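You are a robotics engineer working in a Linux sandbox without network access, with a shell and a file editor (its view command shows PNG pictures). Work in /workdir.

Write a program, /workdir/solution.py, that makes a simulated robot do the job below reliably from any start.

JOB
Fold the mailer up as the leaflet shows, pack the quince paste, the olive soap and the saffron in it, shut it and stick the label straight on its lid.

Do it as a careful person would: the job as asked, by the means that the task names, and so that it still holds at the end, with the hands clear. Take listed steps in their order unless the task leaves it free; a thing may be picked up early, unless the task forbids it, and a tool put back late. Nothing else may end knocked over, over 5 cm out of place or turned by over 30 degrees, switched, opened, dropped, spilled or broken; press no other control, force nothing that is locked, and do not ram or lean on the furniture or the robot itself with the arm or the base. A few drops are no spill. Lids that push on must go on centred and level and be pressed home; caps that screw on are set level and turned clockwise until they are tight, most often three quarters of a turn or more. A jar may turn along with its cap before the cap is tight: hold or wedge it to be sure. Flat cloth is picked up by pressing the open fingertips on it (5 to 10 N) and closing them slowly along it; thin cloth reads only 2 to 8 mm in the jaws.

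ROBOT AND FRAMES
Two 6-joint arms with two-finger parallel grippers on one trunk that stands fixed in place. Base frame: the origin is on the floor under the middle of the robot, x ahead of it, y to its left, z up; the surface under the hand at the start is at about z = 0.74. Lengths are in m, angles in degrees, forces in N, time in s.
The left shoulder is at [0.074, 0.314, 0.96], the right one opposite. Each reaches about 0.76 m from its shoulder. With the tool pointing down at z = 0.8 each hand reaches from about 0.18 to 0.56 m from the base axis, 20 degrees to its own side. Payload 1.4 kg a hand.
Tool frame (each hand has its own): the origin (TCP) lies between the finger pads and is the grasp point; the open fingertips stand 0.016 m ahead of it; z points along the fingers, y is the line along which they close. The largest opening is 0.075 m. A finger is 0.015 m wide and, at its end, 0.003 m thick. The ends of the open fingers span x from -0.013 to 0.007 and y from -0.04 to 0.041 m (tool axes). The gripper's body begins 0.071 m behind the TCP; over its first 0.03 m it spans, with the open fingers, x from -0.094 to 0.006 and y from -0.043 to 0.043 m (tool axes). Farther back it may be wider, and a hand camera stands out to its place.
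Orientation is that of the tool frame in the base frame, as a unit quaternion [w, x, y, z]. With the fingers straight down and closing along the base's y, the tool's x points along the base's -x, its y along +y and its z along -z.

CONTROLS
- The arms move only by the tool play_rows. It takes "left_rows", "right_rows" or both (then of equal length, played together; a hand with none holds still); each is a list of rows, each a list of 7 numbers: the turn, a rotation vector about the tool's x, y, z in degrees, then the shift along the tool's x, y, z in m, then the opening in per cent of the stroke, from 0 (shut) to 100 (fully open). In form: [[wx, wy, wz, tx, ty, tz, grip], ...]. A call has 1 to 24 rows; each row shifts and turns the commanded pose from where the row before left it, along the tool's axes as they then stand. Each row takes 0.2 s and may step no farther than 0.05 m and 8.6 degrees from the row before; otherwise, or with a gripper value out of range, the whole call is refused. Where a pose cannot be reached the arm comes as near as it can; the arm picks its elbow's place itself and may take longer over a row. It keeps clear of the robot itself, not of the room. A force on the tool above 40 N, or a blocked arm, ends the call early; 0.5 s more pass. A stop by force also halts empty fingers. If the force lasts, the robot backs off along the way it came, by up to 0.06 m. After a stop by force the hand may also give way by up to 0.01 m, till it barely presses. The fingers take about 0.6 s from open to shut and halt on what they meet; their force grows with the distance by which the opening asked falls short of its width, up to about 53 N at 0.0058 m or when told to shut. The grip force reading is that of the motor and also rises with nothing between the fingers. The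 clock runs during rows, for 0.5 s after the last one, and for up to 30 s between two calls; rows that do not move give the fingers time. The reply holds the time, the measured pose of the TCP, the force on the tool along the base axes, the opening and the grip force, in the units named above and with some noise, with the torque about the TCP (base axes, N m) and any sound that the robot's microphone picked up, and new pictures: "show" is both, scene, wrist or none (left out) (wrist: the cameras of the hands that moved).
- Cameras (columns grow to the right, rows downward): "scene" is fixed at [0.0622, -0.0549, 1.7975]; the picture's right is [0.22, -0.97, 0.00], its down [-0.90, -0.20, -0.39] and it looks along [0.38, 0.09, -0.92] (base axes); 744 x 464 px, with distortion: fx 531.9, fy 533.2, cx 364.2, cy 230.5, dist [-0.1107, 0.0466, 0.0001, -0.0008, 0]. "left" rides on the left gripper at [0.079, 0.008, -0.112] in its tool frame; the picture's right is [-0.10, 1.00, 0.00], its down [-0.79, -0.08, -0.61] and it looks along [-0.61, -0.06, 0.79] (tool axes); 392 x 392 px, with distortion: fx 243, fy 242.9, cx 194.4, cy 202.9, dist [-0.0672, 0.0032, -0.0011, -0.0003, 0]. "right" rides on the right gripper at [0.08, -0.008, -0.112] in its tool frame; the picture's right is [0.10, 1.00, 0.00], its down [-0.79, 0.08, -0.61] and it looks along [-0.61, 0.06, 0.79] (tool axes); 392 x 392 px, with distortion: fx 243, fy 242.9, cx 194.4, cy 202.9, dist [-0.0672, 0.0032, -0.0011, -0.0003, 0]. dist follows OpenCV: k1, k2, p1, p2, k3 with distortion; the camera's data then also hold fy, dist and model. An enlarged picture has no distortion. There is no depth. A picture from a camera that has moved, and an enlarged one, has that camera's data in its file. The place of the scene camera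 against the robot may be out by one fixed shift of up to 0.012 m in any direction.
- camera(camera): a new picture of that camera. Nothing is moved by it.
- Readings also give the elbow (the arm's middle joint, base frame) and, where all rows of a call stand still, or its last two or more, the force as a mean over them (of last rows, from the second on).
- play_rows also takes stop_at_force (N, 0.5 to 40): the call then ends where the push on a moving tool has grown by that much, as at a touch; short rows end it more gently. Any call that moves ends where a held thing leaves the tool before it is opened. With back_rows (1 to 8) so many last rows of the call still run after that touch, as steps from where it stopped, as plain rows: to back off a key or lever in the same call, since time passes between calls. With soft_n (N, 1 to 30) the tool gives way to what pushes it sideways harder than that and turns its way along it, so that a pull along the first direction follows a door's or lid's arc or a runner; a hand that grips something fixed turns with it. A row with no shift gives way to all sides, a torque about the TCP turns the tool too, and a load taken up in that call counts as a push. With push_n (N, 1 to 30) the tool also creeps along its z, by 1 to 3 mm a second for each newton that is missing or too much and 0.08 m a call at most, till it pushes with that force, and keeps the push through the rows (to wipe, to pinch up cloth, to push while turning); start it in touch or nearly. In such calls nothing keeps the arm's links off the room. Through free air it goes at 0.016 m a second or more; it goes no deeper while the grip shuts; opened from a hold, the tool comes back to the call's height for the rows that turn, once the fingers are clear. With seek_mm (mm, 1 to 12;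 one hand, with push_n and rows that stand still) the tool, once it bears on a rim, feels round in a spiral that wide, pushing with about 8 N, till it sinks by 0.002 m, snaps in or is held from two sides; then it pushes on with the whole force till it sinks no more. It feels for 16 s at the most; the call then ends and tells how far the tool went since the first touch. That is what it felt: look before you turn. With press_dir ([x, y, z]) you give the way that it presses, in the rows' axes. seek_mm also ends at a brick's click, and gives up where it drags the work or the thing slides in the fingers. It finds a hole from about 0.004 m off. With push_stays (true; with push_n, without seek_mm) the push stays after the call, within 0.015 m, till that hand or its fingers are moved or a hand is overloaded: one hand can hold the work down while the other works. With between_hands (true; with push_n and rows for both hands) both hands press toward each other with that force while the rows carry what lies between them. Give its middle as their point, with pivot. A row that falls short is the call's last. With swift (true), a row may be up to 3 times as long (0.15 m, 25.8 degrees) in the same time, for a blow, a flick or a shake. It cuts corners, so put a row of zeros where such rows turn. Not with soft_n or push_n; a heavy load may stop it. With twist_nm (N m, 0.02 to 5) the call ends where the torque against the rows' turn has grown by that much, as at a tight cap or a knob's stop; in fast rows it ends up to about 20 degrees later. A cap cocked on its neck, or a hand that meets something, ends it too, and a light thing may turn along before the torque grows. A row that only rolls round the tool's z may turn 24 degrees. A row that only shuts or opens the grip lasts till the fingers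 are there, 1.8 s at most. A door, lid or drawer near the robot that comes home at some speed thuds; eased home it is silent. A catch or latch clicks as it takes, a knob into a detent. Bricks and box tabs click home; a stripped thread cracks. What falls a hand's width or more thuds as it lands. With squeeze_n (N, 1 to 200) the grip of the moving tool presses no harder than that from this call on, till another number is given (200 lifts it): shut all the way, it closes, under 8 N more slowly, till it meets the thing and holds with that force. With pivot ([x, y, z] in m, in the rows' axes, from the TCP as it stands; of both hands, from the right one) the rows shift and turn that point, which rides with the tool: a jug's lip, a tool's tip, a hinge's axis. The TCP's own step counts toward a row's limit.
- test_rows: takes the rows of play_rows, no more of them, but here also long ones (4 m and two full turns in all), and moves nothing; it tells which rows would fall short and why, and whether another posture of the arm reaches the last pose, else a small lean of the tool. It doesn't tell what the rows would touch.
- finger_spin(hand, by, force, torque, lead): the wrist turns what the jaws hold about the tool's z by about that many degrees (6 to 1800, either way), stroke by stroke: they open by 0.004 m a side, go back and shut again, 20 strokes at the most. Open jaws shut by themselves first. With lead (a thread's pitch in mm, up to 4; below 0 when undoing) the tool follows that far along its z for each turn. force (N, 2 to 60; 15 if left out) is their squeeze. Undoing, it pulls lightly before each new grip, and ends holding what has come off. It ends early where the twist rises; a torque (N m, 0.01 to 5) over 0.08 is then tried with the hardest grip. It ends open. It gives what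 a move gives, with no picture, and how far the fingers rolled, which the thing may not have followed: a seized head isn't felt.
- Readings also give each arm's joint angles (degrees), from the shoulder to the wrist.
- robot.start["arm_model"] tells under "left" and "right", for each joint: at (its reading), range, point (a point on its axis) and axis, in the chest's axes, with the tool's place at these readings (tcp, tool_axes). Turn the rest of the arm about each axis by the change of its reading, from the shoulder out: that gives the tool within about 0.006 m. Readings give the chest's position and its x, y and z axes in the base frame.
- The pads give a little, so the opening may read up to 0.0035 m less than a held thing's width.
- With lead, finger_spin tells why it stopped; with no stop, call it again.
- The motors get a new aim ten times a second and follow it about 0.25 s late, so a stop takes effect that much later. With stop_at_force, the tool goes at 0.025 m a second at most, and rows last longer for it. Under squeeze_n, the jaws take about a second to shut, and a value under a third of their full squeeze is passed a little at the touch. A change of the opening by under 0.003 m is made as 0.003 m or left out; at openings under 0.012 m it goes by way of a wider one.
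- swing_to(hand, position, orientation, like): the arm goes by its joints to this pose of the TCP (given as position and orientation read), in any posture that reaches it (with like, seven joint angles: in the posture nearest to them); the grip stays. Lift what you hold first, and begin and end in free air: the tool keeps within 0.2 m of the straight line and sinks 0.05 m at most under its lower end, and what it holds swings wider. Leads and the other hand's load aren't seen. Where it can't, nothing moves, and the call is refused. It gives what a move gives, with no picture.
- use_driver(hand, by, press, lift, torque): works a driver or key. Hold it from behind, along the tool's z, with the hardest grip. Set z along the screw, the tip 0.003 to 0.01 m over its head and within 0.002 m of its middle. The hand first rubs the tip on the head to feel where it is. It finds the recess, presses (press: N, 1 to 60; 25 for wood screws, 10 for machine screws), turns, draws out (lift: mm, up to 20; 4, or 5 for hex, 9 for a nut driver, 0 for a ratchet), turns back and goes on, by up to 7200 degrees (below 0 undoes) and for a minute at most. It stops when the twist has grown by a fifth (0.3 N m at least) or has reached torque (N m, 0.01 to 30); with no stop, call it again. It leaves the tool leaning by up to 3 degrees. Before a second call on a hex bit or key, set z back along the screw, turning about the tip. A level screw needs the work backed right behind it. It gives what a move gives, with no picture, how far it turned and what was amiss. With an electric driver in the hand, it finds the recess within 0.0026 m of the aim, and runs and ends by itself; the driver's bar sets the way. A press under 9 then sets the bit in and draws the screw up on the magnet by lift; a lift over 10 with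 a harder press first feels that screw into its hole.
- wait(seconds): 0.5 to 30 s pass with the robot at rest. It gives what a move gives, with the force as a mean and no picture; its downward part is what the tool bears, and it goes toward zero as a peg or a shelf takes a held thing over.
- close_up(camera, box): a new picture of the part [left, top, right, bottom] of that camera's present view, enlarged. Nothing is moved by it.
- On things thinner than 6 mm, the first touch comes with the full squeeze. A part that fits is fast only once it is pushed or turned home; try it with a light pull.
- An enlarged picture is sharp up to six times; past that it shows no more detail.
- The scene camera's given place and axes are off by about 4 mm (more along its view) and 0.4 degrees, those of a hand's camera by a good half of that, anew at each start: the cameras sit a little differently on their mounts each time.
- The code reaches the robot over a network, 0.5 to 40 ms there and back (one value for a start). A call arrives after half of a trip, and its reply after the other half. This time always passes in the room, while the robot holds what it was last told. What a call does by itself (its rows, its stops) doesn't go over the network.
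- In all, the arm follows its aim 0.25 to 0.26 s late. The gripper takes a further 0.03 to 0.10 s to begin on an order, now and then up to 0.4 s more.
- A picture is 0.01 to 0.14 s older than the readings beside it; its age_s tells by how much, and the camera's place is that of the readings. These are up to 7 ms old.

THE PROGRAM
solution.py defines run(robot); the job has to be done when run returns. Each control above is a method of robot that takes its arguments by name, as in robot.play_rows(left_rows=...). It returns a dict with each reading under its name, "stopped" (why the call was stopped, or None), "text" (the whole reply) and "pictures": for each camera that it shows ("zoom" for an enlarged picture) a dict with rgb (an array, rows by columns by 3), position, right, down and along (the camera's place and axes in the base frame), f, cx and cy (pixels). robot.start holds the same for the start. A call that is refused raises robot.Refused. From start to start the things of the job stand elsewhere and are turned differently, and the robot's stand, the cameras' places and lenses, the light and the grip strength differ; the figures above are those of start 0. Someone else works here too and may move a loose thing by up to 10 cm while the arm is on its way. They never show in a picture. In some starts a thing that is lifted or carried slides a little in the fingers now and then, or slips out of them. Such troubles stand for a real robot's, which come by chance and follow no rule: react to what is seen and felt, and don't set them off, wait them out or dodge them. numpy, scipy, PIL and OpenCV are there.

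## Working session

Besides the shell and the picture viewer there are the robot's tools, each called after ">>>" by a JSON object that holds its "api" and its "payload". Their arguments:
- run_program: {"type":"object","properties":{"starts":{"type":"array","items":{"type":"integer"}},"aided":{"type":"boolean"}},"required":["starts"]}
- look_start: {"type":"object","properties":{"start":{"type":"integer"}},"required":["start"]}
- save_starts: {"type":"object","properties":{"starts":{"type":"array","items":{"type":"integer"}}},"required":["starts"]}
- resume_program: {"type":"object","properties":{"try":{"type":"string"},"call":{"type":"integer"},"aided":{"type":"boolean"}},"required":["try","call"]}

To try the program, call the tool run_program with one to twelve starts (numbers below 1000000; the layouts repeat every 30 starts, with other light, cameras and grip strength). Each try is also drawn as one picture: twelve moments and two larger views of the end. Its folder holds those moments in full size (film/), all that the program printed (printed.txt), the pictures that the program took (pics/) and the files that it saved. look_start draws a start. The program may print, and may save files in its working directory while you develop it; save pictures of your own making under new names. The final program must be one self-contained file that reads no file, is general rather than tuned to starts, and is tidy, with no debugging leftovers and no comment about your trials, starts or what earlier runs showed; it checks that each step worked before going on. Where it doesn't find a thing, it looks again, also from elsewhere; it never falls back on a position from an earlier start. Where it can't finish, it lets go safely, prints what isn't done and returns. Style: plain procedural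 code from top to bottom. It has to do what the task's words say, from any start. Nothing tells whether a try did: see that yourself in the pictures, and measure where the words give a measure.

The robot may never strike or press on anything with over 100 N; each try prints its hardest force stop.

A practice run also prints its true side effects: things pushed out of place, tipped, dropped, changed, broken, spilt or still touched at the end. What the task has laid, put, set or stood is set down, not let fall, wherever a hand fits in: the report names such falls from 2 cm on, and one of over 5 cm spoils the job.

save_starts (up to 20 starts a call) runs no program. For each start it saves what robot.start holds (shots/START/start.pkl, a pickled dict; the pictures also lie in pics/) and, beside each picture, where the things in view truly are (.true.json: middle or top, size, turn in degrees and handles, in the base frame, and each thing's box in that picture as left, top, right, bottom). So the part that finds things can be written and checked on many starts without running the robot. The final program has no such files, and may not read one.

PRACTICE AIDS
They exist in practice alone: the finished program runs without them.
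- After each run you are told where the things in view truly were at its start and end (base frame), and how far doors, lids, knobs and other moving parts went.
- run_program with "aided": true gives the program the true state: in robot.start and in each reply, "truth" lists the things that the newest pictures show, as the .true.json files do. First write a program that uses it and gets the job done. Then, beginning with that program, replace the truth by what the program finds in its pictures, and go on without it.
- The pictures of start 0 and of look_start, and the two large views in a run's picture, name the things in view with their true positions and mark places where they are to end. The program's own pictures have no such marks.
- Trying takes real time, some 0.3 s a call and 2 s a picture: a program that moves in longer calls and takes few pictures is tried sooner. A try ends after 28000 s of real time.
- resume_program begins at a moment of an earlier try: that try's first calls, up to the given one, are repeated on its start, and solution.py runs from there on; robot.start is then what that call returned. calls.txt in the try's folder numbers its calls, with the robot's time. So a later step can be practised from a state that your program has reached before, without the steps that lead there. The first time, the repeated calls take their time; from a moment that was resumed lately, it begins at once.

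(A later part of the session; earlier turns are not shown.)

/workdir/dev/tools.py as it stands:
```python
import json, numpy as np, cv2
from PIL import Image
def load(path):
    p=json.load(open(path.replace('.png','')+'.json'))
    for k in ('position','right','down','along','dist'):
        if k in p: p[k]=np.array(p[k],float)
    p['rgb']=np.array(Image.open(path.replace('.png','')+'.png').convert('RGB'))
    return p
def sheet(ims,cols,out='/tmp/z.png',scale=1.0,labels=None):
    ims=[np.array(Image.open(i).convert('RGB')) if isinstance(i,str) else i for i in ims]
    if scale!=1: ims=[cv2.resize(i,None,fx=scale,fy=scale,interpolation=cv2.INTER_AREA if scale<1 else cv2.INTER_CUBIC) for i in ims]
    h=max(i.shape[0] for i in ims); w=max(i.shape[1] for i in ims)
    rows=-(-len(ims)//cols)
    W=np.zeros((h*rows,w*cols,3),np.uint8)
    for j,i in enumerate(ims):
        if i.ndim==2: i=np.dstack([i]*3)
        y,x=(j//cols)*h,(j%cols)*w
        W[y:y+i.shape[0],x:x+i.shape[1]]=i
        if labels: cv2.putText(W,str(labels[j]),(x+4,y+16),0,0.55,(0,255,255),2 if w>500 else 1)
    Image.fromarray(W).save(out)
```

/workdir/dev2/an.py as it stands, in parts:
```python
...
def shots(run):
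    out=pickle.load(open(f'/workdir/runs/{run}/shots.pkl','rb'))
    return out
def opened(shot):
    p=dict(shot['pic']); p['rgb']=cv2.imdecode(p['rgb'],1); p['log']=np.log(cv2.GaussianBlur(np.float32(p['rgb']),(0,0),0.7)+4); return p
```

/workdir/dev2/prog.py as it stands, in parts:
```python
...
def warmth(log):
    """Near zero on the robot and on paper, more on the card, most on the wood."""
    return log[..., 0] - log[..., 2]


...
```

```bash
cd /workdir && cat src/5_goods.py src/7_close.py src/8_run.py
```

```text
# ---------------------------------------------------------------- handling the cartons

PLATE = shift([0.057, 0, 0.845]), (0.2, 1.0, 0.05)
FINGER_SECTIONS = ((0, -.008, .003), (.015, -.018, .005), (.03, -.028, .007), (.045, -.042, .013), (.058, -.057, .018),
                   (.073, -.092, .024), (.105, -.094, .024))  # distance from the end, far edge, thickness


def hand_points(gap):
    fingers = [(x, s * (gap / 2 + thick), -d) for s in (1, -1) for d, edge, thick in FINGER_SECTIONS
               for x in np.linspace(edge, 0.006, 4)]
    camera = list(itertools.product((0.066, 0.104), (-0.022, 0.022), (-0.116, -0.152)))
    wrist = list(itertools.product((-0.075, -0.013), (-0.031, 0.031), (-0.16, -0.21)))
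    return np.array(fingers + camera + wrist)


def room_at(points, but):
    """How near these points come to any of the things but some."""
    return min((distance_to(*thing, points) for name, thing in S["things"].items() if name not in but), default=1.0)


def fits(hand, T, gap, but=(), room=0.006):
    """Whether the hand reaches T with ease and keeps clear of the robot and of all things but some."""
    points = apply(T, hand_points(gap))
    if room_at(points, but) < room:
        return False
    q, miss = best_joints(hand, T)
    low, high = limits(hand)
    return (miss < 0.1 and min(*(q - low), *(high - q)) > 2
            and distance_to(*PLATE, points - S[hand]["errors"][6:9]) > 0.015
            and distance_to(*PLATE, chain(hand, q)[1][3:5]) > 0.065)


def carton_grip(bearing, lean):
    """The hand's pose in the frame of a carton's foot; it points along the bearing and leans back from it."""
    u, (c, s) = rot(UP, bearing) @ X, cos_sin(lean)
    return frame(tool_axes(s * u - c * UP, -u), 0.006 * s * u + (0.004 + 0.006 * s) * UP)


def width_of(name, bearing):
    return SIZES[name][1 - round(bearing / 90) % 2]


def can_grip(name, hand, C, bearing, lean, skew=0):
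    T, gap = C @ carton_grip(bearing + skew, lean), min(width_of(name, bearing) + 0.022, STROKE)
    way = [raised(T, height) for height in (0.12, 0.06, 0)]
    return all(fits(hand, T, gap, but=[name]) for T in way[::-1]) and allowed(hand, way, gap)


def packing_grip(name, C):
    """A grip (hand, bearing, lean) with which the carton at C goes into the mailer, or None."""
    hand, bearings, leans = ("right", (90, 270), (15, 8, 0)) if name == "saffron" else ("left", (0, 180), (28, 22, 35))
    grips = [(hand, bearing, lean) for lean in leans for bearing in bearings]
    return next((grip for grip in grips if can_grip(name, hand, C, *grip[1:])), None)


def any_grip(name, C):
    """Any grip (hand, bearing, lean, skew) on the carton at C, or None; the jaws turn it straight by the skew."""
    hand = "right" if name == "saffron" else "left"
    bearings = (0, 180) if name == "quince paste" else (0, 180, 90, 270)
    grips = [(hand, b, lean, skew) for skew in (0, 15, -15, 25, -25) for lean in (20, 5, 35, 45, 55) for b in bearings]
    return next((grip for grip in grips if can_grip(name, hand, C, *grip[1:])), None)


def out_of_the_way(name, C):
    y = apply(C, corners(SIZES[name]))[:, 1]
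    return y.max() < -0.14 if name == "saffron" else y.min() > 0.44


def waiting_place(name, hand, bearing, lean):
    """A free place beside the work where this grip can set the carton down, and from which it can be packed."""
    ys = (-0.21, -0.26, -0.31, -0.36, -0.41) if hand == "right" else (0.49, 0.52)
    spots = sorted(itertools.product(np.arange(0.38, 0.56, 0.02), ys), key=lambda p: abs(p[0] - 0.38) + abs(p[1]))
    for (x, y), turn in itertools.product(spots, (0, -30, 30, -60, 60)):
        out = np.array([x, y, 0]) - shoulder(hand)
        C = level(x, y, np.degrees(np.arctan2(out[1], out[0])) + turn - bearing, TABLE)
        if (room_at(rim(C, SIZES[name]), [name]) > 0.03 and out_of_the_way(name, C)
                and can_grip(name, hand, C, bearing, lean) and packing_grip(name, C)):
            return C
    raise Trouble(f"there is no room for the {name}")


def shove(name):
    """Tips a standing carton over, or draws a flat one by its top to where it can be gripped; tells whether there is room."""
    C, size = S["things"][name]
    flat, hand = size == SIZES[name], nearer_hand(C)
    out = unit(C[:3, 3] - TABLE * UP - shoulder(hand))
    moves = [distance * rot(UP, bearing) @ X for distance in (0.06, 0.1) for bearing in (0, 45, -45, 90, -90, 135, -135, 180)]
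    for move in moves if flat else (size[2] * C[:3, 1], -size[2] * C[:3, 1]):
        goal, u = shift(move) @ C, unit(move)
        if room_at(rim(goal, SIZES[name]), [name]) < 0.01 or goal[0, 3] < min(C[0, 3], 0.36) or flat and not any_grip(name, goal):
            continue
        for lean, roll in itertools.product((0, 0.4, 0.8, -0.5, -0.8), (0, 90, -90)):
            spot = size[2] * UP if flat else (size[2] - 0.012) * UP - (size[1] / 2 + 0.02) * u
            start = resting(frame(tool_axes(lean * out - UP, rot(UP, roll) @ -out), C[:3, 3] + spot))
            end = shift(move if flat else 0.6 * move + 0.014 * u) @ start
            way = [shift(0.04 * out + 0.08 * UP) @ start, raised(start, 0.012), start, end, raised(end, 0.07)]
            if all(fits(hand, T, 0.0, [name]) for T in way) and allowed(hand, way, 0.0):
                down, along = -4 * flat * UP, 2 * flat * S["M"][:3, :3].T @ u
                fly(hand, way[0], gap=0.0)
                go(hand, [way[1], start, (start, down), (start, down + along), (end, down + along)], step=0.006, hold=1)
                go(hand, [end, way[-1]], step=0.02)
                fly(hand, parked(hand), hold=1)
                return True
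    return False


def pick(name, hand, bearing, lean, skew=0):
    """Takes the carton up, unless a last look from close by shows it elsewhere; tells whether the hand holds it."""
    C, G, width = S["things"][name][0], carton_grip(bearing + skew, lean), width_of(name, bearing)
    fly(hand, [raised(C @ G, 0.12), raised(C @ G, 0.06)], gap=min(width + 0.025, STROKE))
    seen, size = fit_thing(name, snapshot(hand), C, 0.4) or (None, None)
    if size == SIZES[name] and np.all(np.less(apart(C, seen), (0.015, 12))):
        go(hand, [raised(seen @ G, 0.025), seen @ G], step=0.012, hold=1)
        go(hand, seen @ G, gap=width - 0.004, squeeze_n=7, hold=3)
        if -0.003 < opening(hand) - width < 0.0015:
            S["load"] = hand
            go(hand, raised(seen @ G, 0.11), step=0.02)
            return True
        go(hand, seen @ G, gap=min(width + 0.02, STROKE), hold=1)
    go(hand, raised(C @ G, 0.12), step=0.025)
    fly(hand, parked(hand), hold=1)
    return False


def set_down(hand, way, width):
    """Lowers the carton along the way and opens the jaws just wide enough to leave it."""
    go(hand, way, step=0.004, hold=1)
    S["load"] = None
    go(hand, aimed(hand), gap=width + 0.006, hold=1)


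def after_slip(hand):
    S["load"] = None
    T = aimed(hand)
    go(hand, raised(T, max(TABLE + 0.11 - T[2, 3], 0)), step=0.025)
    fly(hand, parked(hand), hold=1)


def set_aside(name):
    """Moves a carton towards where it can wait and be packed from; tells whether a hand could get at it."""
    C, size = S["things"][name]
    grip = any_grip(name, C) if size == SIZES[name] else None
    if grip is None:
        return shove(name)
    hand, bearing, lean, _ = grip
    T = waiting_place(name, hand, bearing, lean) @ carton_grip(bearing, lean)
    try:
        if pick(name, *grip):
            fly(hand, raised(T, 0.11))
            go(hand, raised(T, 0.015), step=0.02)
            set_down(hand, T, width_of(name, bearing))
            go(hand, raised(T, 0.1), step=0.025)
            fly(hand, parked(hand), hold=1)
    except Slip:
        after_slip(hand)
    return True


def clear_table():
    """Finds the cartons and the feeder, and moves those cartons that lie in the way of the folding."""
    find("label")
    for _ in range(12):
        astray = [name for name in CARTONS if not out_of_the_way(name, find(name)) or S["things"][name][1] != SIZES[name]]
        if not astray:
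            return
        require(any(set_aside(name) for name in astray), f"no hand gets at the {astray[0]}")
    raise Trouble("the cartons stay in the way")


def stow(name, hand, bearing, lean, xs):
    """Brings the carton in over the front wall, lowers it at the first of the xs and slides it to the last."""
    G = carton_grip(bearing, lean)

    def spot(x, height):
        turn, y = (90, 0.004) if hand == "left" else (180, 0.0)
        return S["M"] @ level(x, y, turn - bearing, CARD / 2 + height) @ G
    above = shifted(spot(xs[0], 0.085), -0.006 * Y)
    before = shifted(above, [SIGN[hand] * 0.03, -0.045, 0.01])
    aside = shifted(before, SIGN[hand] * 0.17 * X)
    fly(hand, aside)
    go(hand, [before, above, spot(xs[0], 0.02)], step=0.02)
    set_down(hand, [spot(xs[0], 0.002), spot(xs[-1], 0.002), spot(xs[-1], 0.0)], width_of(name, bearing))
    go(hand, [spot(xs[-1], 0.075), before, aside], step=0.025)
    fly(hand, parked(hand), hold=1)


def pack(name, xs):
    """Puts a carton into the mailer, its long side from front to back."""
    for _ in range(7):
        grip = packing_grip(name, find(name))
        if grip is None or S["things"][name][1] != SIZES[name]:
            require(set_aside(name), f"no hand gets at the {name}")
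            continue
        see()
        try:
            if pick(name, *grip):
                stow(name, *grip, xs)
                del S["things"][name]
                return
        except Slip:
            after_slip(grip[0])
    raise Trouble(f"the {name} could not be picked up")
# ---------------------------------------------------------------- packing and shutting

LID_HINGE = np.array([0.053, 0.065])
LID_LENGTH = 0.1047


def pack_cartons():
    """The quince paste pushes the soap over to the left, and the saffron pushes both."""
    hand_over("right", level(0.40, 0.10, -92), x=0.045, wall=89)
    let_go()
    park()
    pack("olive soap", (-0.032,))
    pack("quince paste", (0.026, 0.002))
    pack("saffron", (0.052, 0.045))


def push_wing(hand):
    """Pushes a wing in with one finger and squeezes it flat on the lid, so that it springs back to square."""
    s, held = SIGN[hand], aimed(OTHER[hand])
    lid = panel_frames({"back": 91, "lid": -12})["lid"]
    R = tool_axes([-s * cos_sin(50)[1], -cos_sin(50)[0], 0], s * X)

    def tip(angle, gap, force=0.0):
        (c, d), radius = cos_sin(angle), np.interp(angle, [20, 50], [0.046, 0.042])
        depth = radius * d + np.interp(angle, [0, 20, 50, 90, 140], [-0.005, 0.004, 0.002, 0.001, 0.004])
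        point = [s * (0.0865 + radius * c + 0.0015 * d), np.interp(angle, [40, 80], [0.166, 0.176]), depth - gap / 2]
        return S["M"] @ lid @ frame(R, point), lid[:3, :3] @ [-s * force * d, 0, force * c], gap
    start = tip(-25, 0.02)[0]
    fly(hand, shifted(backed(start, 0.03), [0.01 * s, 0, 0.02]), gap=0.02)
    go(hand, start, (held, -16 * UP), step=0.02)
    go(hand, [tip(-5, 0.02), tip(10, 0.03, 2), tip(25, 0.045, 3), tip(45, 0.06, 2.5)], step=0.006)
    go(hand, [tip(angle, 0.07, 1.9) for angle in (58, 72, 85, 100, 115, 130)])
    go(hand, [tip(140, 0.056, 1.5), (S["M"] @ lid @ frame(R, [0.046 * s, 0.178, 0.005]), -s * X, 0.0)], step=0.003, hold=3,
       squeeze_n=200)
    pause(3)
    go(hand, [tip(140, 0.056)] + [tip(angle, 0.07) for angle in (120, 100, 80)])
    go(hand, shifted(backed(aimed(hand), 0.04), [0.02 * s, 0, 0.02]), (held, -8 * UP), step=0.03)
    fly(hand, standby(hand), hold=1)
    follow()


def fold_wings():
    hand_over("right", level(0.41, 0.07, -78), x=0.045, wall=88)
    fold("left wing", 97, 84, lambda: push_wing("left"), tries=1)
    hand_over("left", level(0.41, 0.10, -98), x=0.04, lean=1.1, wall=88, height=0.045)
    fold("right wing", 97, 84, lambda: push_wing("right"), tries=1)


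def on_tuck(lid, tuck, x=0.04, radius=0.038):
    """The right hand's pose that pinches the tuck flap from its right corner."""
    c, d = cos_sin(42)
    F = panel_frames({"back": 91, "lid": lid, "tuck": tuck})["tuck"]
    return S["M"] @ F @ frame(tool_axes([-d, -c, 0], X), [x, 0.2237 + radius, 0])


def bend_tuck():
    """Pinches the tuck flap and rolls it in past square; the right hand keeps it there."""
    start = on_tuck(-12, 18)
    fly("right", backed(start, 0.07), gap=0.052)
    go("right", start, step=0.02)
    go("right", start, gap=0.0, squeeze_n=200, hold=1)
    go("right", [(on_tuck(np.interp(angle, [18, 80], [-12, -21]), angle), np.interp(angle, [18, 50], [0, 1]) * (2 * Y - 6 * UP))
                 for angle in np.linspace(18, 108, 13)[1:]], step=0.01, turn=6)


def ridge_axes(lid):
    return leaning(-1, 45, np.interp(lid, [-20, 0, 25, 50, 62, 80, 90], [10, 7, -6, -22, -25, 0, 5]), 0)


def astride_ridge(lid, tuck, radius, force, extra=0.0):
    """The left jaws over the ridge of lid and tuck flap: one finger on the flap at this radius, one behind the lid."""
    m, n, R = np.array(cos_sin(lid)), np.array(cos_sin(lid + tuck)), ridge_axes(lid)
    p = LID_HINGE + LID_LENGTH * np.array([-m[1], m[0]]) + radius * np.array([-n[1], n[0]]) + CARD / 2 * n
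    gap = min(((LID_HINGE - p) @ m + CARD / 2) / abs(R[1:, 1] @ m) + extra, STROKE)
    return finger(S["M"] @ frame(R, [-0.012, *p]), 0.006, -np.sign(R[1, 1]) * gap / 2), np.array([0, *force]), gap


def on_lid(lid, force, gap=0.044):
    """The left hand's rear finger on the lid near the ridge."""
    m, R = np.array(cos_sin(lid)), ridge_axes(lid)
    p = LID_HINGE + (LID_LENGTH - 0.033) * np.array([-m[1], m[0]]) + CARD / 2 * m
    return finger(S["M"] @ frame(R, [-0.012, *p]), 0.006, np.sign(R[1, 1]) * gap / 2), -force * UP, gap


def take_over_tuck():
    """The left jaws come down over the ridge and keep the flap bent, and the right hand leaves."""
    first = astride_ridge(-17, 106, 0.047, (0, 0), 0.016)
    fly("left", [S["M"] @ frame(leaning(-1, 40, -12, 0), [-0.1, -0.02, 0.2]), shifted(first[0], [-0.03, 0, 0.025])], gap=0.068)
    go("left", [first, astride_ridge(-17, 110, 0.047, (0.2, -4), 0.008)])
    go("right", aimed("right"))
    go("right", aimed("right"), gap=0.012, hold=1)
    go("right", [on_tuck(-21, 105, 0.05, 0.07), on_tuck(-21, 95, 0.08, 0.085)], step=0.015)
    fly("right", standby("right"))


def lower_lid():
    """Swings the lid down till the tuck flap is inside the front wall, and presses it home."""
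    go("left", [astride_ridge(*key) for key in (
        (-10, 114, 0.047, (0.5, -4.8), 0.002), (0, 114, 0.047, (0.6, -4.6)), (12, 114, 0.047, (0.6, -4.5)),
        (25, 114, 0.047, (1, -4.5)), (38, 114, 0.047, (1.2, -4.2)), (50, 114, 0.047, (1.5, -4)),
        (56, 114, 0.046, (1.5, -4)), (63, 114, 0.044, (1.5, -4.2)))], step=0.005, hold=1)
    go("left", [on_lid(72, 4.5), on_lid(80, 4.5), on_lid(90, 5)], step=0.004)
    go("left", on_lid(90, 10), hold=5)
    end = on_lid(90, 0)[0]
    go("left", [end, raised(end, 0.01), shifted(end, [0, -0.02, 0.09])])
    park()


def shut_lid():
    carry(level(0.41, 0.10, -90))
    bend_tuck()
    let_go()
    take_over_tuck()
    lower_lid()
    S["angles"]["tuck"] = 88
    see({"lid": 88})
    require(S["angles"]["lid"] > 84, "the lid doesn't stay shut")


# ---------------------------------------------------------------- the label

LABEL_PLACE = np.array([0.019, 0.0, 0.064])


def label_grip(pitch, turn):
    """The hand's pose on the label's free end, in the label's frame: the jaws' plane is pitched, the hand turned in it."""
    return frame(rot(X, -pitch) @ rot(UP, turn) @ tool_axes(Y, X), [0, -0.029, 0.003])


def laying(turn, slope, pitch, height=0.0):
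    """The hand's pose with the label's far end over its place on the lid and its near end raised by the slope."""
    far = LABEL_PLACE + [0, 0.042, height]
    return S["M"] @ frame(label_grip(pitch, turn)[:3, :3], far + rot(X, -slope) @ (-0.071 * Y))


def take_label():
    """Pinches the end that overhangs the feeder and peels the label off; returns the hand's turn on it."""
    L = find("label")
    grips = [(pitch, turn) for pitch in (30, 40, 50) for turn in (-15, 0, -25, 15)]
    usable = [grip for grip in grips if fits("right", L @ label_grip(*grip), 0.03, but=["label", "feeder"])
              and best_joints("right", laying(grip[1], 8, 30))[1] < 0.5]
    pitch, turn = usable[0] if usable else min(grips, key=lambda grip: best_joints("right", L @ label_grip(*grip))[1])

    def moved(back, up):
        return L @ shift([0, -back, up]) @ label_grip(pitch, turn)
    fly("right", [moved(0.02, 0.1), moved(0.03, 0.03)], gap=0.034)
    go("right", [moved(0.022, 0), moved(0, 0)], step=0.01, hold=1)
    go("right", moved(0, 0), gap=0.0, squeeze_n=15, hold=2)
    go("right", [moved(-0.003, 0.012), moved(-0.008, 0.03), moved(-0.01, 0.055)], step=0.004)
    go("right", moved(0, 0.11), step=0.015)
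    return turn


def lay_label(turn):
    """Lays the label down from its far end on; the left hand keeps it there while the right slides off the glue."""
    fly("right", laying(turn, 30, 30, 0.05))
    go("right", laying(turn, 30, 30, 0.008), hold=1)
    go("right", [laying(turn, slope, max(slope, 26)) for slope in (30, 20, 12, 8)], step=0.004, hold=1)
    press("left", LABEL_PLACE + 0.016 * Y, [0.6, -0.25, -0.8], 7, (0, 0, 0.04), camera=0.3 * Y - X)
    end = aimed("right")
    go("right", end, gap=0.006, hold=2)
    go("right", [shifted(end, [0, -0.016, 0.002]), shifted(end, [0, -0.026, 0.004])], step=0.004)
    go("right", [shifted(end, [0, -0.028, 0.03]), shifted(end, [0.1, -0.01, 0.06])], step=0.02)
    fly("right", parked("right"))
    unpress("left", (0, 0, 0.025))


def press_label():
    """Dabs the label down along its whole length."""
    def over(y, height):
        return finger(at(LABEL_PLACE + [0, y, height], [0.05, 0.25, -1], -Y), x=0.006)
    fly("left", over(0.012, 0.02), gap=0.03)
    for y in (0.012, -0.001, -0.013, -0.025, -0.037, 0.025, 0.037):
        go("left", [over(y, 0.008), over(y, 0.002), over(y, 0), *[(over(y, -0.001), -8 * UP)] * 3, over(y, 0), over(y, 0.008)],
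           step=0.012)
    go("left", over(0, 0.05), step=0.02)
    park()


def stick_label():
    lay_label(take_label())
    press_label()


# ---------------------------------------------------------------- the job

STEPS = [(survey, "find the mailer"), (clear_table, "clear the place of work"), (lay_out, "lay the blank out"),
         (lift_flaps, "break the first creases"), (fold_back_wall, "fold the back wall"),
         (fold_front_wall, "fold the front wall"), (fold_right_side, "fold the right side"),
         (fold_left_side, "fold the left side"), (pack_cartons, "pack the cartons"), (fold_wings, "fold the wings"),
         (shut_lid, "shut the lid"), (stick_label, "stick the label on")]


def withdraw():
    """Takes all force off, opens the hands and parks them."""
    for hand in HANDS:
        try:
            go(hand, pose(hand), gap=min(opening(hand) + 0.015, STROKE), hold=2)
            go(hand, raised(backed(aimed(hand), 0.04), 0.05), step=0.015)
            fly(hand, parked(hand))
        except Trouble as trouble:
            print(f"The {hand} hand stays where it is: {trouble}.")
    S.update(held=None, load=None)


def run(robot):
    begin(robot)
    for k, (step, _) in enumerate(STEPS):
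        try:
            step()
        except Trouble as trouble:
            print(f"Gave up: {trouble}. Not done: {', '.join(name for _, name in STEPS[k:])}.")
            withdraw()
            return
    print("The mailer is folded, packed, shut and labelled.")
```

```bash
cd /workdir && cat dev2/hooks.py dev2/build.py dev2/an.py dev2/fake.py; cat /tmp/s /tmp/c /tmp/v.py; ls runs | tail -20; df -h . | tail -1
```

```text
# ================= development hooks
import re as _re, sys as _sys, pickle as _pk, traceback as _tb, time as _time, functools as _ft
D = dict(n=0, truth={}, gauge=np.eye(4), log=[], shots=[], cheat=False, depth=0, fresh=[])
_NAMES = {"front wall": "front", "back wall": "back", "lid": "lid", "tuck flap": "tuck"}
for _s in HANDS:
    for _a, _b in (("front ear", "front ear"), ("back ear", "back ear"), ("lid wing", "wing"), ("outer wall", "outer"), ("wall top", "top"), ("inner wall", "inner")):
        _NAMES[f"{_s} {_a}"] = f"{_s} {_b}"
def _short(k): return ''.join(w[0] for w in k.split()).upper() if ' ' in k else k[:2]
def say(*a): print(*a, file=D['out'])
def true_angles(): return {_NAMES[k[7:]]: t["now"] for k, t in D["truth"].items() if "now" in t and k[7:] in _NAMES}
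def true_pose(name="mailer"):
    t = D["truth"].get(name)
    if t is None: return None
    z = TABLE + CARD / 2 if name == "mailer" else t["centre"][2] - t["size"][2] / 2
    return D["gauge"] @ level(*t["centre"][:2], t["yaw"], z)
def fmt(T): return 'None' if T is None else f"({T[0,3]*1000:.0f},{T[1,3]*1000:.0f},{yaw_of(T):.1f})"
def off(A, B):
    if A is None or B is None: return '-'
    E = np.linalg.inv(B) @ A
    return f"[{E[0,3]*1000:.1f},{E[1,3]*1000:.1f},{yaw_of(E):.1f}]"
def state():
    M = true_pose()
    return f"M{fmt(M)} t{D['truth'].get('mailer',{}).get('tilt')} mine{off(S['M'], M)} " + ' '.join(f"{_short(k)}{v:.0f}" for k, v in sorted(true_angles().items()) if abs(v) > 1.5)
_call = call
def call(name, **kw):
    r = _call(name, **kw)
    D["n"] += 1
    if name == "test_rows":
        if "fall short" in r["text"]: say(f"  ?? {D['n']} {[f.name + ':' + str(f.lineno) for f in _tb.extract_stack()[-5:-2]]} " + _re.sub(r"(, \d+)+ ", "..", r["text"])[:200])
        return r
    if "truth" in r:
        D["truth"].update({t["name"]: t for t in r["truth"]}); D["fresh"] = [t["name"] for t in r["truth"]]
    stack = [f.name for f in _tb.extract_stack() if f.filename == say.__code__.co_filename and f.name not in ('call', 'drive', 'go', 'fly', 'wrapper', 'run', 'experiment', 'steps', '<lambda>')]
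    line = next((f.lineno for f in _tb.extract_stack()[::-1] if f.name == stack[-1]), 0) if stack else 0
    if "left_position" in r:
        Mi = np.linalg.inv(S["M"]); s = f"{D['n']} {r.get('time_s', 0):.0f}s {stack[-1] if stack else ''}:{line}"
        for h in HANDS:
            if h + "_rows" in kw:
                T, A = pose(h), aimed(h)
                s += f" |{h[0]} p{np.round(apply(Mi, T[:3, 3]) * 1000).astype(int).tolist()} e{np.round(Mi[:3, :3] @ (T[:3, 3] - A[:3, 3]) * 1000).astype(int).tolist()} F{np.round(Mi[:3, :3] @ r[h + '_ft_force']).astype(int).tolist()} g{r[h + '_opening'] * 1000:.0f}"
        s = s.replace(', ', ',')
        if "truth" in r: s += ' |' + state()
        heard = [l for l in r["text"].splitlines() if "heard" in l.lower()]
        if r.get("stopped") or "out of reach" in r["text"] or heard:
            note = f"  !! {D['n']} {stack[-1] if stack else ''}:{line} {r.get('stopped') or ''} {' '.join(heard)} " + ' '.join(l for l in r['text'].splitlines() if 'out of reach' in l)[:200]
            s += '\n' + note
            if "held thing" not in note: say(note[:260])
        print(s, file=D['calls'])
        D["log"].append(dict(n=D["n"], fn=stack, line=line, q={h: joints(h) for h in HANDS}, aim={h: S[h]["aim"] for h in HANDS}, gap={h: r[h + "_opening"] for h in HANDS},
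                             F={h: r[h + "_ft_force"] for h in HANDS}, errors={h: S[h]["errors"] for h in HANDS}, M=S["M"], true=true_pose(), angles=true_angles(), mine=dict(S["angles"])))
    return r
_snapshot = snapshot
def snapshot(camera, box=None):
    pic = _snapshot(camera, box)
    stack = [f.name for f in _tb.extract_stack() if f.filename == say.__code__.co_filename and f.name not in ('wrapper', 'run', 'experiment', 'steps', '<lambda>', 'snapshot')]
    D["shots"].append(dict(n=D["n"], fn=stack, pic={k: (cv2.imencode('.png', v)[1] if k == 'rgb' else v) for k, v in pic.items() if k != 'log'}, truth=dict(D["truth"]), fresh=D["fresh"], gauge=D["gauge"],
                           M=S["M"], angles=dict(S["angles"]), q={h: joints(h) for h in HANDS}, tip={h: pose(h) for h in HANDS}, gap={h: opening(h) for h in HANDS}, held=S["held"], ask=D.get("ask"),
                           things=dict(S["things"])))
    return pic
def checkpoint():
    _pk.dump(({k: v for k, v in S.items() if k != "robot" and k not in HANDS}, {h: {**S[h], "sightings": S[h]["sightings"] if not S["angles"] else []} for h in HANDS},
              {k: D[k] for k in ("n", "truth", "gauge")}), open(f"S{D['n']}.pkl", "wb"))
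def _wrap(name, save):
    f = globals()[name]
    @_ft.wraps(f)
    def wrapper(*a, **kw):
        if save and not __import__('os').path.exists(f"S{D['n']}.pkl"): checkpoint()
        n0, t0 = D["n"], S["reply"].get("time_s", 0)
        args = ','.join(fmt(x) if isinstance(x, np.ndarray) and x.shape == (4, 4) else str(x) for x in a if not callable(x))
        D["depth"] += 1
        try:
            r = f(*a, **kw)
        except Trouble as e:
            say(f"{'.' * D['depth']}{name}({args}) @{n0}-{D['n']} TROUBLE {e} {state()}"); raise
        finally:
            D["depth"] -= 1
        extra = state()
        if name == "find": extra = f"{fmt(r)} off{off(r, true_pose(a[0]))}" + ('' if S["things"][a[0]][1] == SIZES[a[0]] else ' STANDS')
        if name in ("pick", "shove", "stow"):
            t = D["truth"].get(a[0]); extra = f"{r} " + (f"{fmt(true_pose(a[0]))} in box{off(true_pose(a[0]), true_pose())} z{t['centre'][2]} t{t['tilt']}" if t else '')
        if name in ("take_label", "lay_label", "press_label"):
            t = D["truth"].get("label"); extra += f" label{off(true_pose('label'), true_pose())} z{t['foot_top_z']} t{t['tilt']}" if t else ''
        if name == "sight": extra = f"{len(S[a[0]]['sightings'])} views miss{np.round(calibrate(a[0]), 1)} err{np.round(S[a[0]]['errors'][:6], 1)} {np.round(S[a[0]]['errors'][6:9] * 1000)}"; args = a[0]
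        say(f"{'.' * (D['depth'] + 1)}{name}({args}) @{n0}-{D['n']} {S['reply'].get('time_s', 0):.0f}s {extra}")
        return r
    globals()[name] = wrapper
_find_blank = find_blank
def find_blank():
    r = _find_blank()
    if "mailer" in D["truth"] and not D.get("gauged"):
        D["gauge"] = np.eye(4); D["gauge"] = S["M"] @ np.linalg.inv(true_pose()); D["gauged"] = True
    return r
_see = see
def see(creases={}, **kw):
    D["ask"] = dict(creases)
    if not D["cheat"]:
        r = _see(creases, **kw)
        ta = true_angles()
        say('.' * (D['depth'] + 1) + f"see @{D['n']} {off(S['M'], true_pose())} " + ' '.join(f"{_short(k)}{S['angles'][k]:.0f}/{ta.get(k, np.nan):.0f}" for k in creases))
        return r
    F = panel_frames({**S["angles"], **creases})
    pts = np.vstack([apply(S["M"] @ F[k], np.c_[p[3], np.zeros(len(p[3]))]) for k, p in PANELS.items()])
    scene_of(pts, 0.03)
    for h in HANDS:
        if not (S["held"] and S["held"][0] == h): snapshot(h)
    for k in creases:
        if not any(_NAMES.get(t[7:]) == k for t in D["fresh"]):
            scene_of(apply(S["M"] @ F[k], np.c_[PANELS[k][3], np.zeros(len(PANELS[k][3]))]), 0.0)
    S["M"] = true_pose(); S["M"] = level(*S["M"][:2, 3], yaw_of(S["M"]))
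    ta = true_angles()
    S["angles"].update({k: ta.get(k, v) for k, v in creases.items()})
for _n in ("sight find shove pick drag break_crease raise_back crease_back push_front_wall pinch carry hand_over push_ear stand_back_wall_up roll_side latch_side "
           "stow pack push_wing bend_tuck take_over_tuck lower_lid take_label lay_label press_label").split():
    if _n in globals(): _wrap(_n, _n not in ("find", "sight", "pick"))
def steps(a=0, b=99, cheat=None):
    if cheat is not None: D["cheat"] = cheat
    for k, (step, name) in list(enumerate(STEPS))[a:b]:
        checkpoint(); say(f"== {k} {step.__name__} @{D['n']} {S['reply'].get('time_s', 0):.0f}s real {_time.time() - D['t0']:.0f}s cpu {_time.process_time():.0f}s")
        step()
def run(robot):
    D.update(out=open("log.txt", "w", buffering=1), calls=open("calls_log.txt", "w", buffering=1), t0=_time.time(), n=0, log=[], shots=[], truth={}, gauge=np.eye(4), gauged=False)
    np.set_printoptions(precision=1, suppress=True)
    if not RESUME: begin(robot)
    else:
        S["robot"] = robot
        cands = [_pk.load(open(f"/workdir/runs/{a}/S{b}.pkl", "rb")) for a, b in zip(RESUME[::2], RESUME[1::2])]
        s, arms, d = min(cands, key=lambda c: np.abs(np.array(c[0]["reply"]["chest position"]) - robot.start.get("chest position", 0)).sum() * 1000 + sum(np.abs(np.array(c[0]["reply"][h + "_joint angles"]) - robot.start.get(h + "_joint angles", 0)).sum() for h in HANDS) + abs(c[0]["reply"]["time_s"] - robot.start.get("time_s", 0)))
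        S.update(s); S.update(arms); D.update(d, gauged=True)
    try:
        experiment()
    except Trouble as e:
        say("TROUBLE", e, [f"{f.name}:{f.lineno}" for f in _tb.extract_tb(e.__traceback__) if f.name not in ('wrapper', 'run', 'experiment', 'steps', 'require')])
        try:
            scene_of(apply(S["M"], corners([0.4, 0.4, 0.2])), 0); [snapshot(h) for h in HANDS]
        except Exception: pass
    except Exception:
        say(_tb.format_exc()[-900:])
    finally:
        checkpoint(); say(f"== end @{D['n']} {S['reply'].get('time_s', 0):.0f}s real {_time.time() - D['t0']:.0f}s cpu {_time.process_time():.0f}s", state())
        _pk.dump(D["log"], open("log.pkl", "wb")); _pk.dump(D["shots"], open("shots.pkl", "wb"))
_drive = drive
def drive(paths, hold=0, **options):
    n = D.get("fine")
    if not n: return _drive(paths, hold, **options)
    total, said = max(map(len, paths.values())), ""
    for k in range(0, total, n):
        said += _drive({h: p[min(k, len(p) - 1):k + n] for h, p in paths.items()}, hold if k + n >= total else 0, **options)
    return said
"""python3 dev2/build.py            -> the plain program in solution.py (and dev2/prog.py)
python3 dev2/build.py 'code' [RUN N] -> program + hooks; code runs in place of run()'s body (steps(a,b) runs steps)."""
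import sys,glob,textwrap
src='\n\n'.join(open(f).read().strip('\n')+'\n' for f in sorted(glob.glob('/workdir/src/[0-9]*.py')))
open('/workdir/dev2/prog.py','w').write(src)
if len(sys.argv)>1:
    if sys.argv[1]=='-': sys.exit()
    src+='\n\n'+open('/workdir/dev2/hooks.py').read()+f'\nRESUME={tuple(sys.argv[2:])!r}\n\ndef experiment():\n'+textwrap.indent(sys.argv[1],'    ')+'\n'
open('/workdir/solution.py','w').write(src)
import sys,pickle,glob,types; sys.path[:0]=['/workdir/dev2','/workdir/dev']
import prog as P
from prog import *
np.set_printoptions(precision=1,suppress=True,linewidth=200)
def load(run,n):
    s,arms,d=pickle.load(open(f'/workdir/runs/{run}/S{n}.pkl','rb')); S.clear(); S.update(s); S.update(arms); return d
def log(run): return {e['n']:e for e in pickle.load(open(f'/workdir/runs/{run}/log.pkl','rb'))}
def shots(run):
    out=pickle.load(open(f'/workdir/runs/{run}/shots.pkl','rb'))
    return out
def opened(shot):
    p=dict(shot['pic']); p['rgb']=cv2.imdecode(p['rgb'],1); p['log']=np.log(cv2.GaussianBlur(np.float32(p['rgb']),(0,0),0.7)+4); return p
"""A robot without physics or pictures, to try the planning."""
import sys,types,pickle,json,glob,time,traceback; sys.path[:0]=['/workdir/dev2','/workdir/dev']
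import prog as P
from prog import *
from th import things
W={}
def fake_call(name,**kw):
    if name=='test_rows': return dict(text='ok')
    r=dict(S['reply']); r.update(text='heard: click',stopped=None)
    if name=='play_rows':
        W['t']+=0.2*len(kw.get('left_rows') or kw['right_rows'])+0.5; W['calls']+=1
        for h in HANDS:
            if h+'_rows' in kw:
                q=S[h]['aim']; q=q-S[h]['errors'][:6]-FLEX*torques(h,q,S[h]['push'],1.0); a=np.zeros(7); a[JOINTS]=q; r[h+'_joint angles']=a
                T=chain(h,q)[0]; x,y,z,w=Rotation.from_matrix(T[:3,:3]).as_quat(); r[h+'_position']=T[:3,3]; r[h+'_orientation']=[w,x,y,z]
                r[h+'_opening']=max(0.002,S[h]['gap']+(0.004 if kw.get('squeeze_n')==7 else 0))
    if name=='wait': W['t']+=kw['seconds']
    S['reply']=r; return r
P.call=fake_call
def true(name):
    t=W['things'][name]; return level(*t['centre'][:2],t['yaw'],TABLE+CARD/2 if name=='mailer' else P.HEIGHTS[name])
def setup(k,errors=0):
    st=pickle.load(open(f'/workdir/shots/{k}/start.pkl','rb'))
    begin(types.SimpleNamespace(start=st,Refused=KeyError)); W.update(t=0,calls=0,things=things(k),k=k)
    W['at']={n:true(n) for n in ('mailer','label',*CARTONS) if n in W['things']}
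    S['M']=W['at']['mailer']
    rng=np.random.default_rng(k)
    for h in HANDS: S[h]['errors'][:6]=errors*rng.uniform(-1,1,6); start_afresh(h)
def find(name):
    S['things'][name]=W['at'][name],SIZES[name]
    if name=='label': S['things']['feeder']=W['at'][name]@FEEDER,SIZES['feeder']
    return W['at'][name]
P.find=find; P.snapshot=lambda *a:None; P.fit_thing=lambda name,pic,T,least=0:(T,SIZES[name])
def see(creases={},**kw): S['angles'].update(creases)
P.see=see; P.find_blank=lambda:False
def scene_of(*a):
    p=dict(S['scene']); p['log']=np.log(cv2.GaussianBlur(np.float32(p['rgb']),(0,0),0.7)+4); return p
P.scene_of=scene_of
_wp=P.waiting_place
def wp(name,*a):
    C=_wp(name,*a); W['at'][name]=C; W.setdefault('moves',[]).append((name,a,C[:2,3].round(2).tolist())); return C
P.waiting_place=wp
_sh=P.shove
def sh(name):
    r=_sh(name); W.setdefault('moves',[]).append(('shove',name,r)); W['at'][name]=shift([0.05,0,0])@W['at'][name]; return r
P.shove=sh
_drag=P.drag
def drag(goal):
    _drag(goal); W['drags']=W.get('drags',0)+1; M=between(S['M'],goal,10)[7]; S['M']=level(*M[:2,3],yaw_of(M))
P.drag=drag
def sight(hand,views):
    W.setdefault('views',[]).append(int(sum(best_joints(hand,viewing(hand,apply(S['M'],0.03*Y),l,r))[1]<1 for l,r in views)))
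P.sight=sight
if __name__=='__main__':
    a,b=int(sys.argv[2]),int(sys.argv[3])
    for k in eval(sys.argv[1]):
        W.clear(); t0=time.time()
        try:
            setup(k,float(sys.argv[4]) if sys.argv[4:] else 0)
            park(); [sight(h,VIEWS[:3]) for h in HANDS]; out=''
            for step,_ in STEPS[a:b]:
                step(); out+=f" {W['t']:.0f}"
        except Exception as e:
            out+=f" {e!r} "+str([f"{f.name}:{f.lineno}" for f in traceback.extract_tb(e.__traceback__)][1:])
        print(k,out,'calls',W['calls'],'views',W.get('views'),'drags',W.get('drags'),W.get('moves'),f"cpu {time.time()-t0:.0f}",flush=True)
#!/bin/bash
# summary of a run's starts: /tmp/s [prefix] [tail lines]
cd /workdir; p=${1:-$(ls runs | tail -1 | cut -c1-3)}
for d in runs/${p}_*; do echo "## $d"; tail -${2:-3} $d/log.txt | cut -c1-${3:-230}; done
#!/bin/bash
# calls of the last run (or $2) matching $1
cd /workdir; d=${2:-$(ls runs | tail -1)}
grep -E "$1" runs/$d/calls_log.txt | sed -E 's/ tu[0-9]+//; s/ [a-z_]+:([0-9]+) / :\1 /' | sed -E "${3:-s/zzz//}" | cut -c1-260
"""sheet of a run's shots: /tmp/v.py run cols [indices] [width]"""
import sys; sys.path[:0]=['/workdir/dev2','/workdir/dev']
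from an import *
from tools import sheet
sh=shots(sys.argv[1]); idx=eval(sys.argv[3]) if sys.argv[3:] and sys.argv[3] else range(len(sh)); w=int(sys.argv[4]) if sys.argv[4:] else 392
ims=[cv2.imdecode(sh[i]['pic']['rgb'],1) for i in idx]
sheet([cv2.resize(im,None,fx=w/im.shape[1],fy=w/im.shape[1],interpolation=cv2.INTER_AREA) for im in ims],int(sys.argv[2]),labels=[f"{i} n{sh[i]['n']} {sh[i]['pic']['camera']}" for i in idx])
085_start2
085_start25
085_start3
085_start6
085_start7
086_start10
086_start15
086_start19
086_start2
086_start25
086_start3
086_start6
086_start7
087_start6
088_start6
089_start6
090_start6
091_start6
092_start25
093_start25
/dev/vda        252G  7.5G   74G  10% /
```

```bash
cd /workdir && python3 /tmp/v.py 086_start10 4 "[37,41,44,47,50,53,59,64,68,74,76,79,91,105,112,115]" 400
```

```text
(no output)
```

View /tmp/z.png

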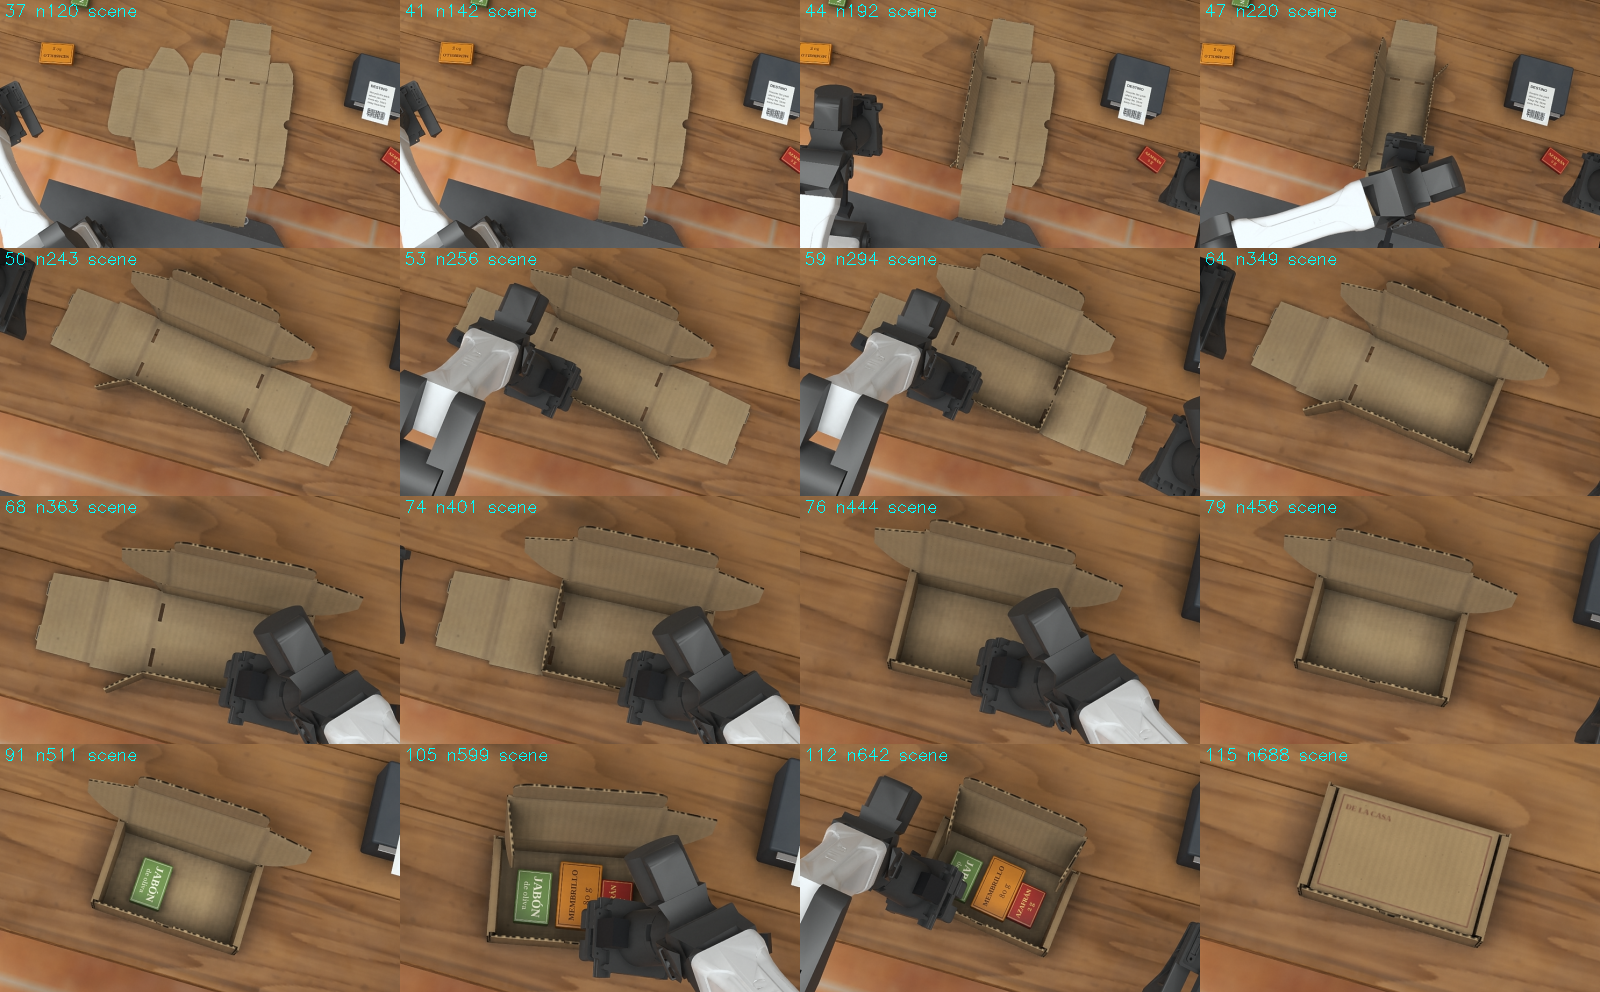

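```bash
cd /workdir && cat > /tmp/f.py <<'E'
import sys; sys.path[:0]=['/workdir/dev2','/workdir/dev']
from an import *
from tools import sheet
ims=[]
for run,i in (('086_start10',59),('086_start10',112),('086_start19',None),('086_start15',104)):
    sh=shots(run)
    if i is None: i=[k for k,s in enumerate(sh) if s['ask'] and s['pic']['camera']=='scene' and 'see' in s['fn']][8]
    p=opened(sh[i]); L=p['log']; w=warmth(L)
    print(run,i,p['rgb'].shape,p['f'],np.percentile(w,[5,25,50,75,95]).round(2).tolist())
    wv=cv2.applyColorMap(np.uint8(np.clip(w/1.4,0,1)*255),cv2.COLORMAP_TURBO)[...,::-1]
    g=L[...,1]; th=cv2.morphologyEx(g,cv2.MORPH_BLACKHAT,np.ones((7,7)))
    ims+=[p['rgb'],wv,cv2.cvtColor(np.uint8(np.clip(th/0.8,0,1)*255),cv2.COLOR_GRAY2RGB)]
sheet([cv2.resize(np.ascontiguousarray(im),(560,349),interpolation=cv2.INTER_AREA) for im in ims],3)
E
python3 /tmp/f.py
```

```text
086_start10 59 (462, 744, 3) 1730.3 [-0.02, 0.41, 0.62, 0.75, 0.81]
086_start10 112 (462, 744, 3) 2010.2 [-0.02, 0.44, 0.72, 0.77, 0.85]
086_start19 89 (462, 744, 3) 928.6 [-0.05, 0.06, 0.61, 0.77, 0.83]
086_start15 104 (462, 744, 3) 887.5 [-0.25, -0.11, 0.21, 0.58, 0.65]
```

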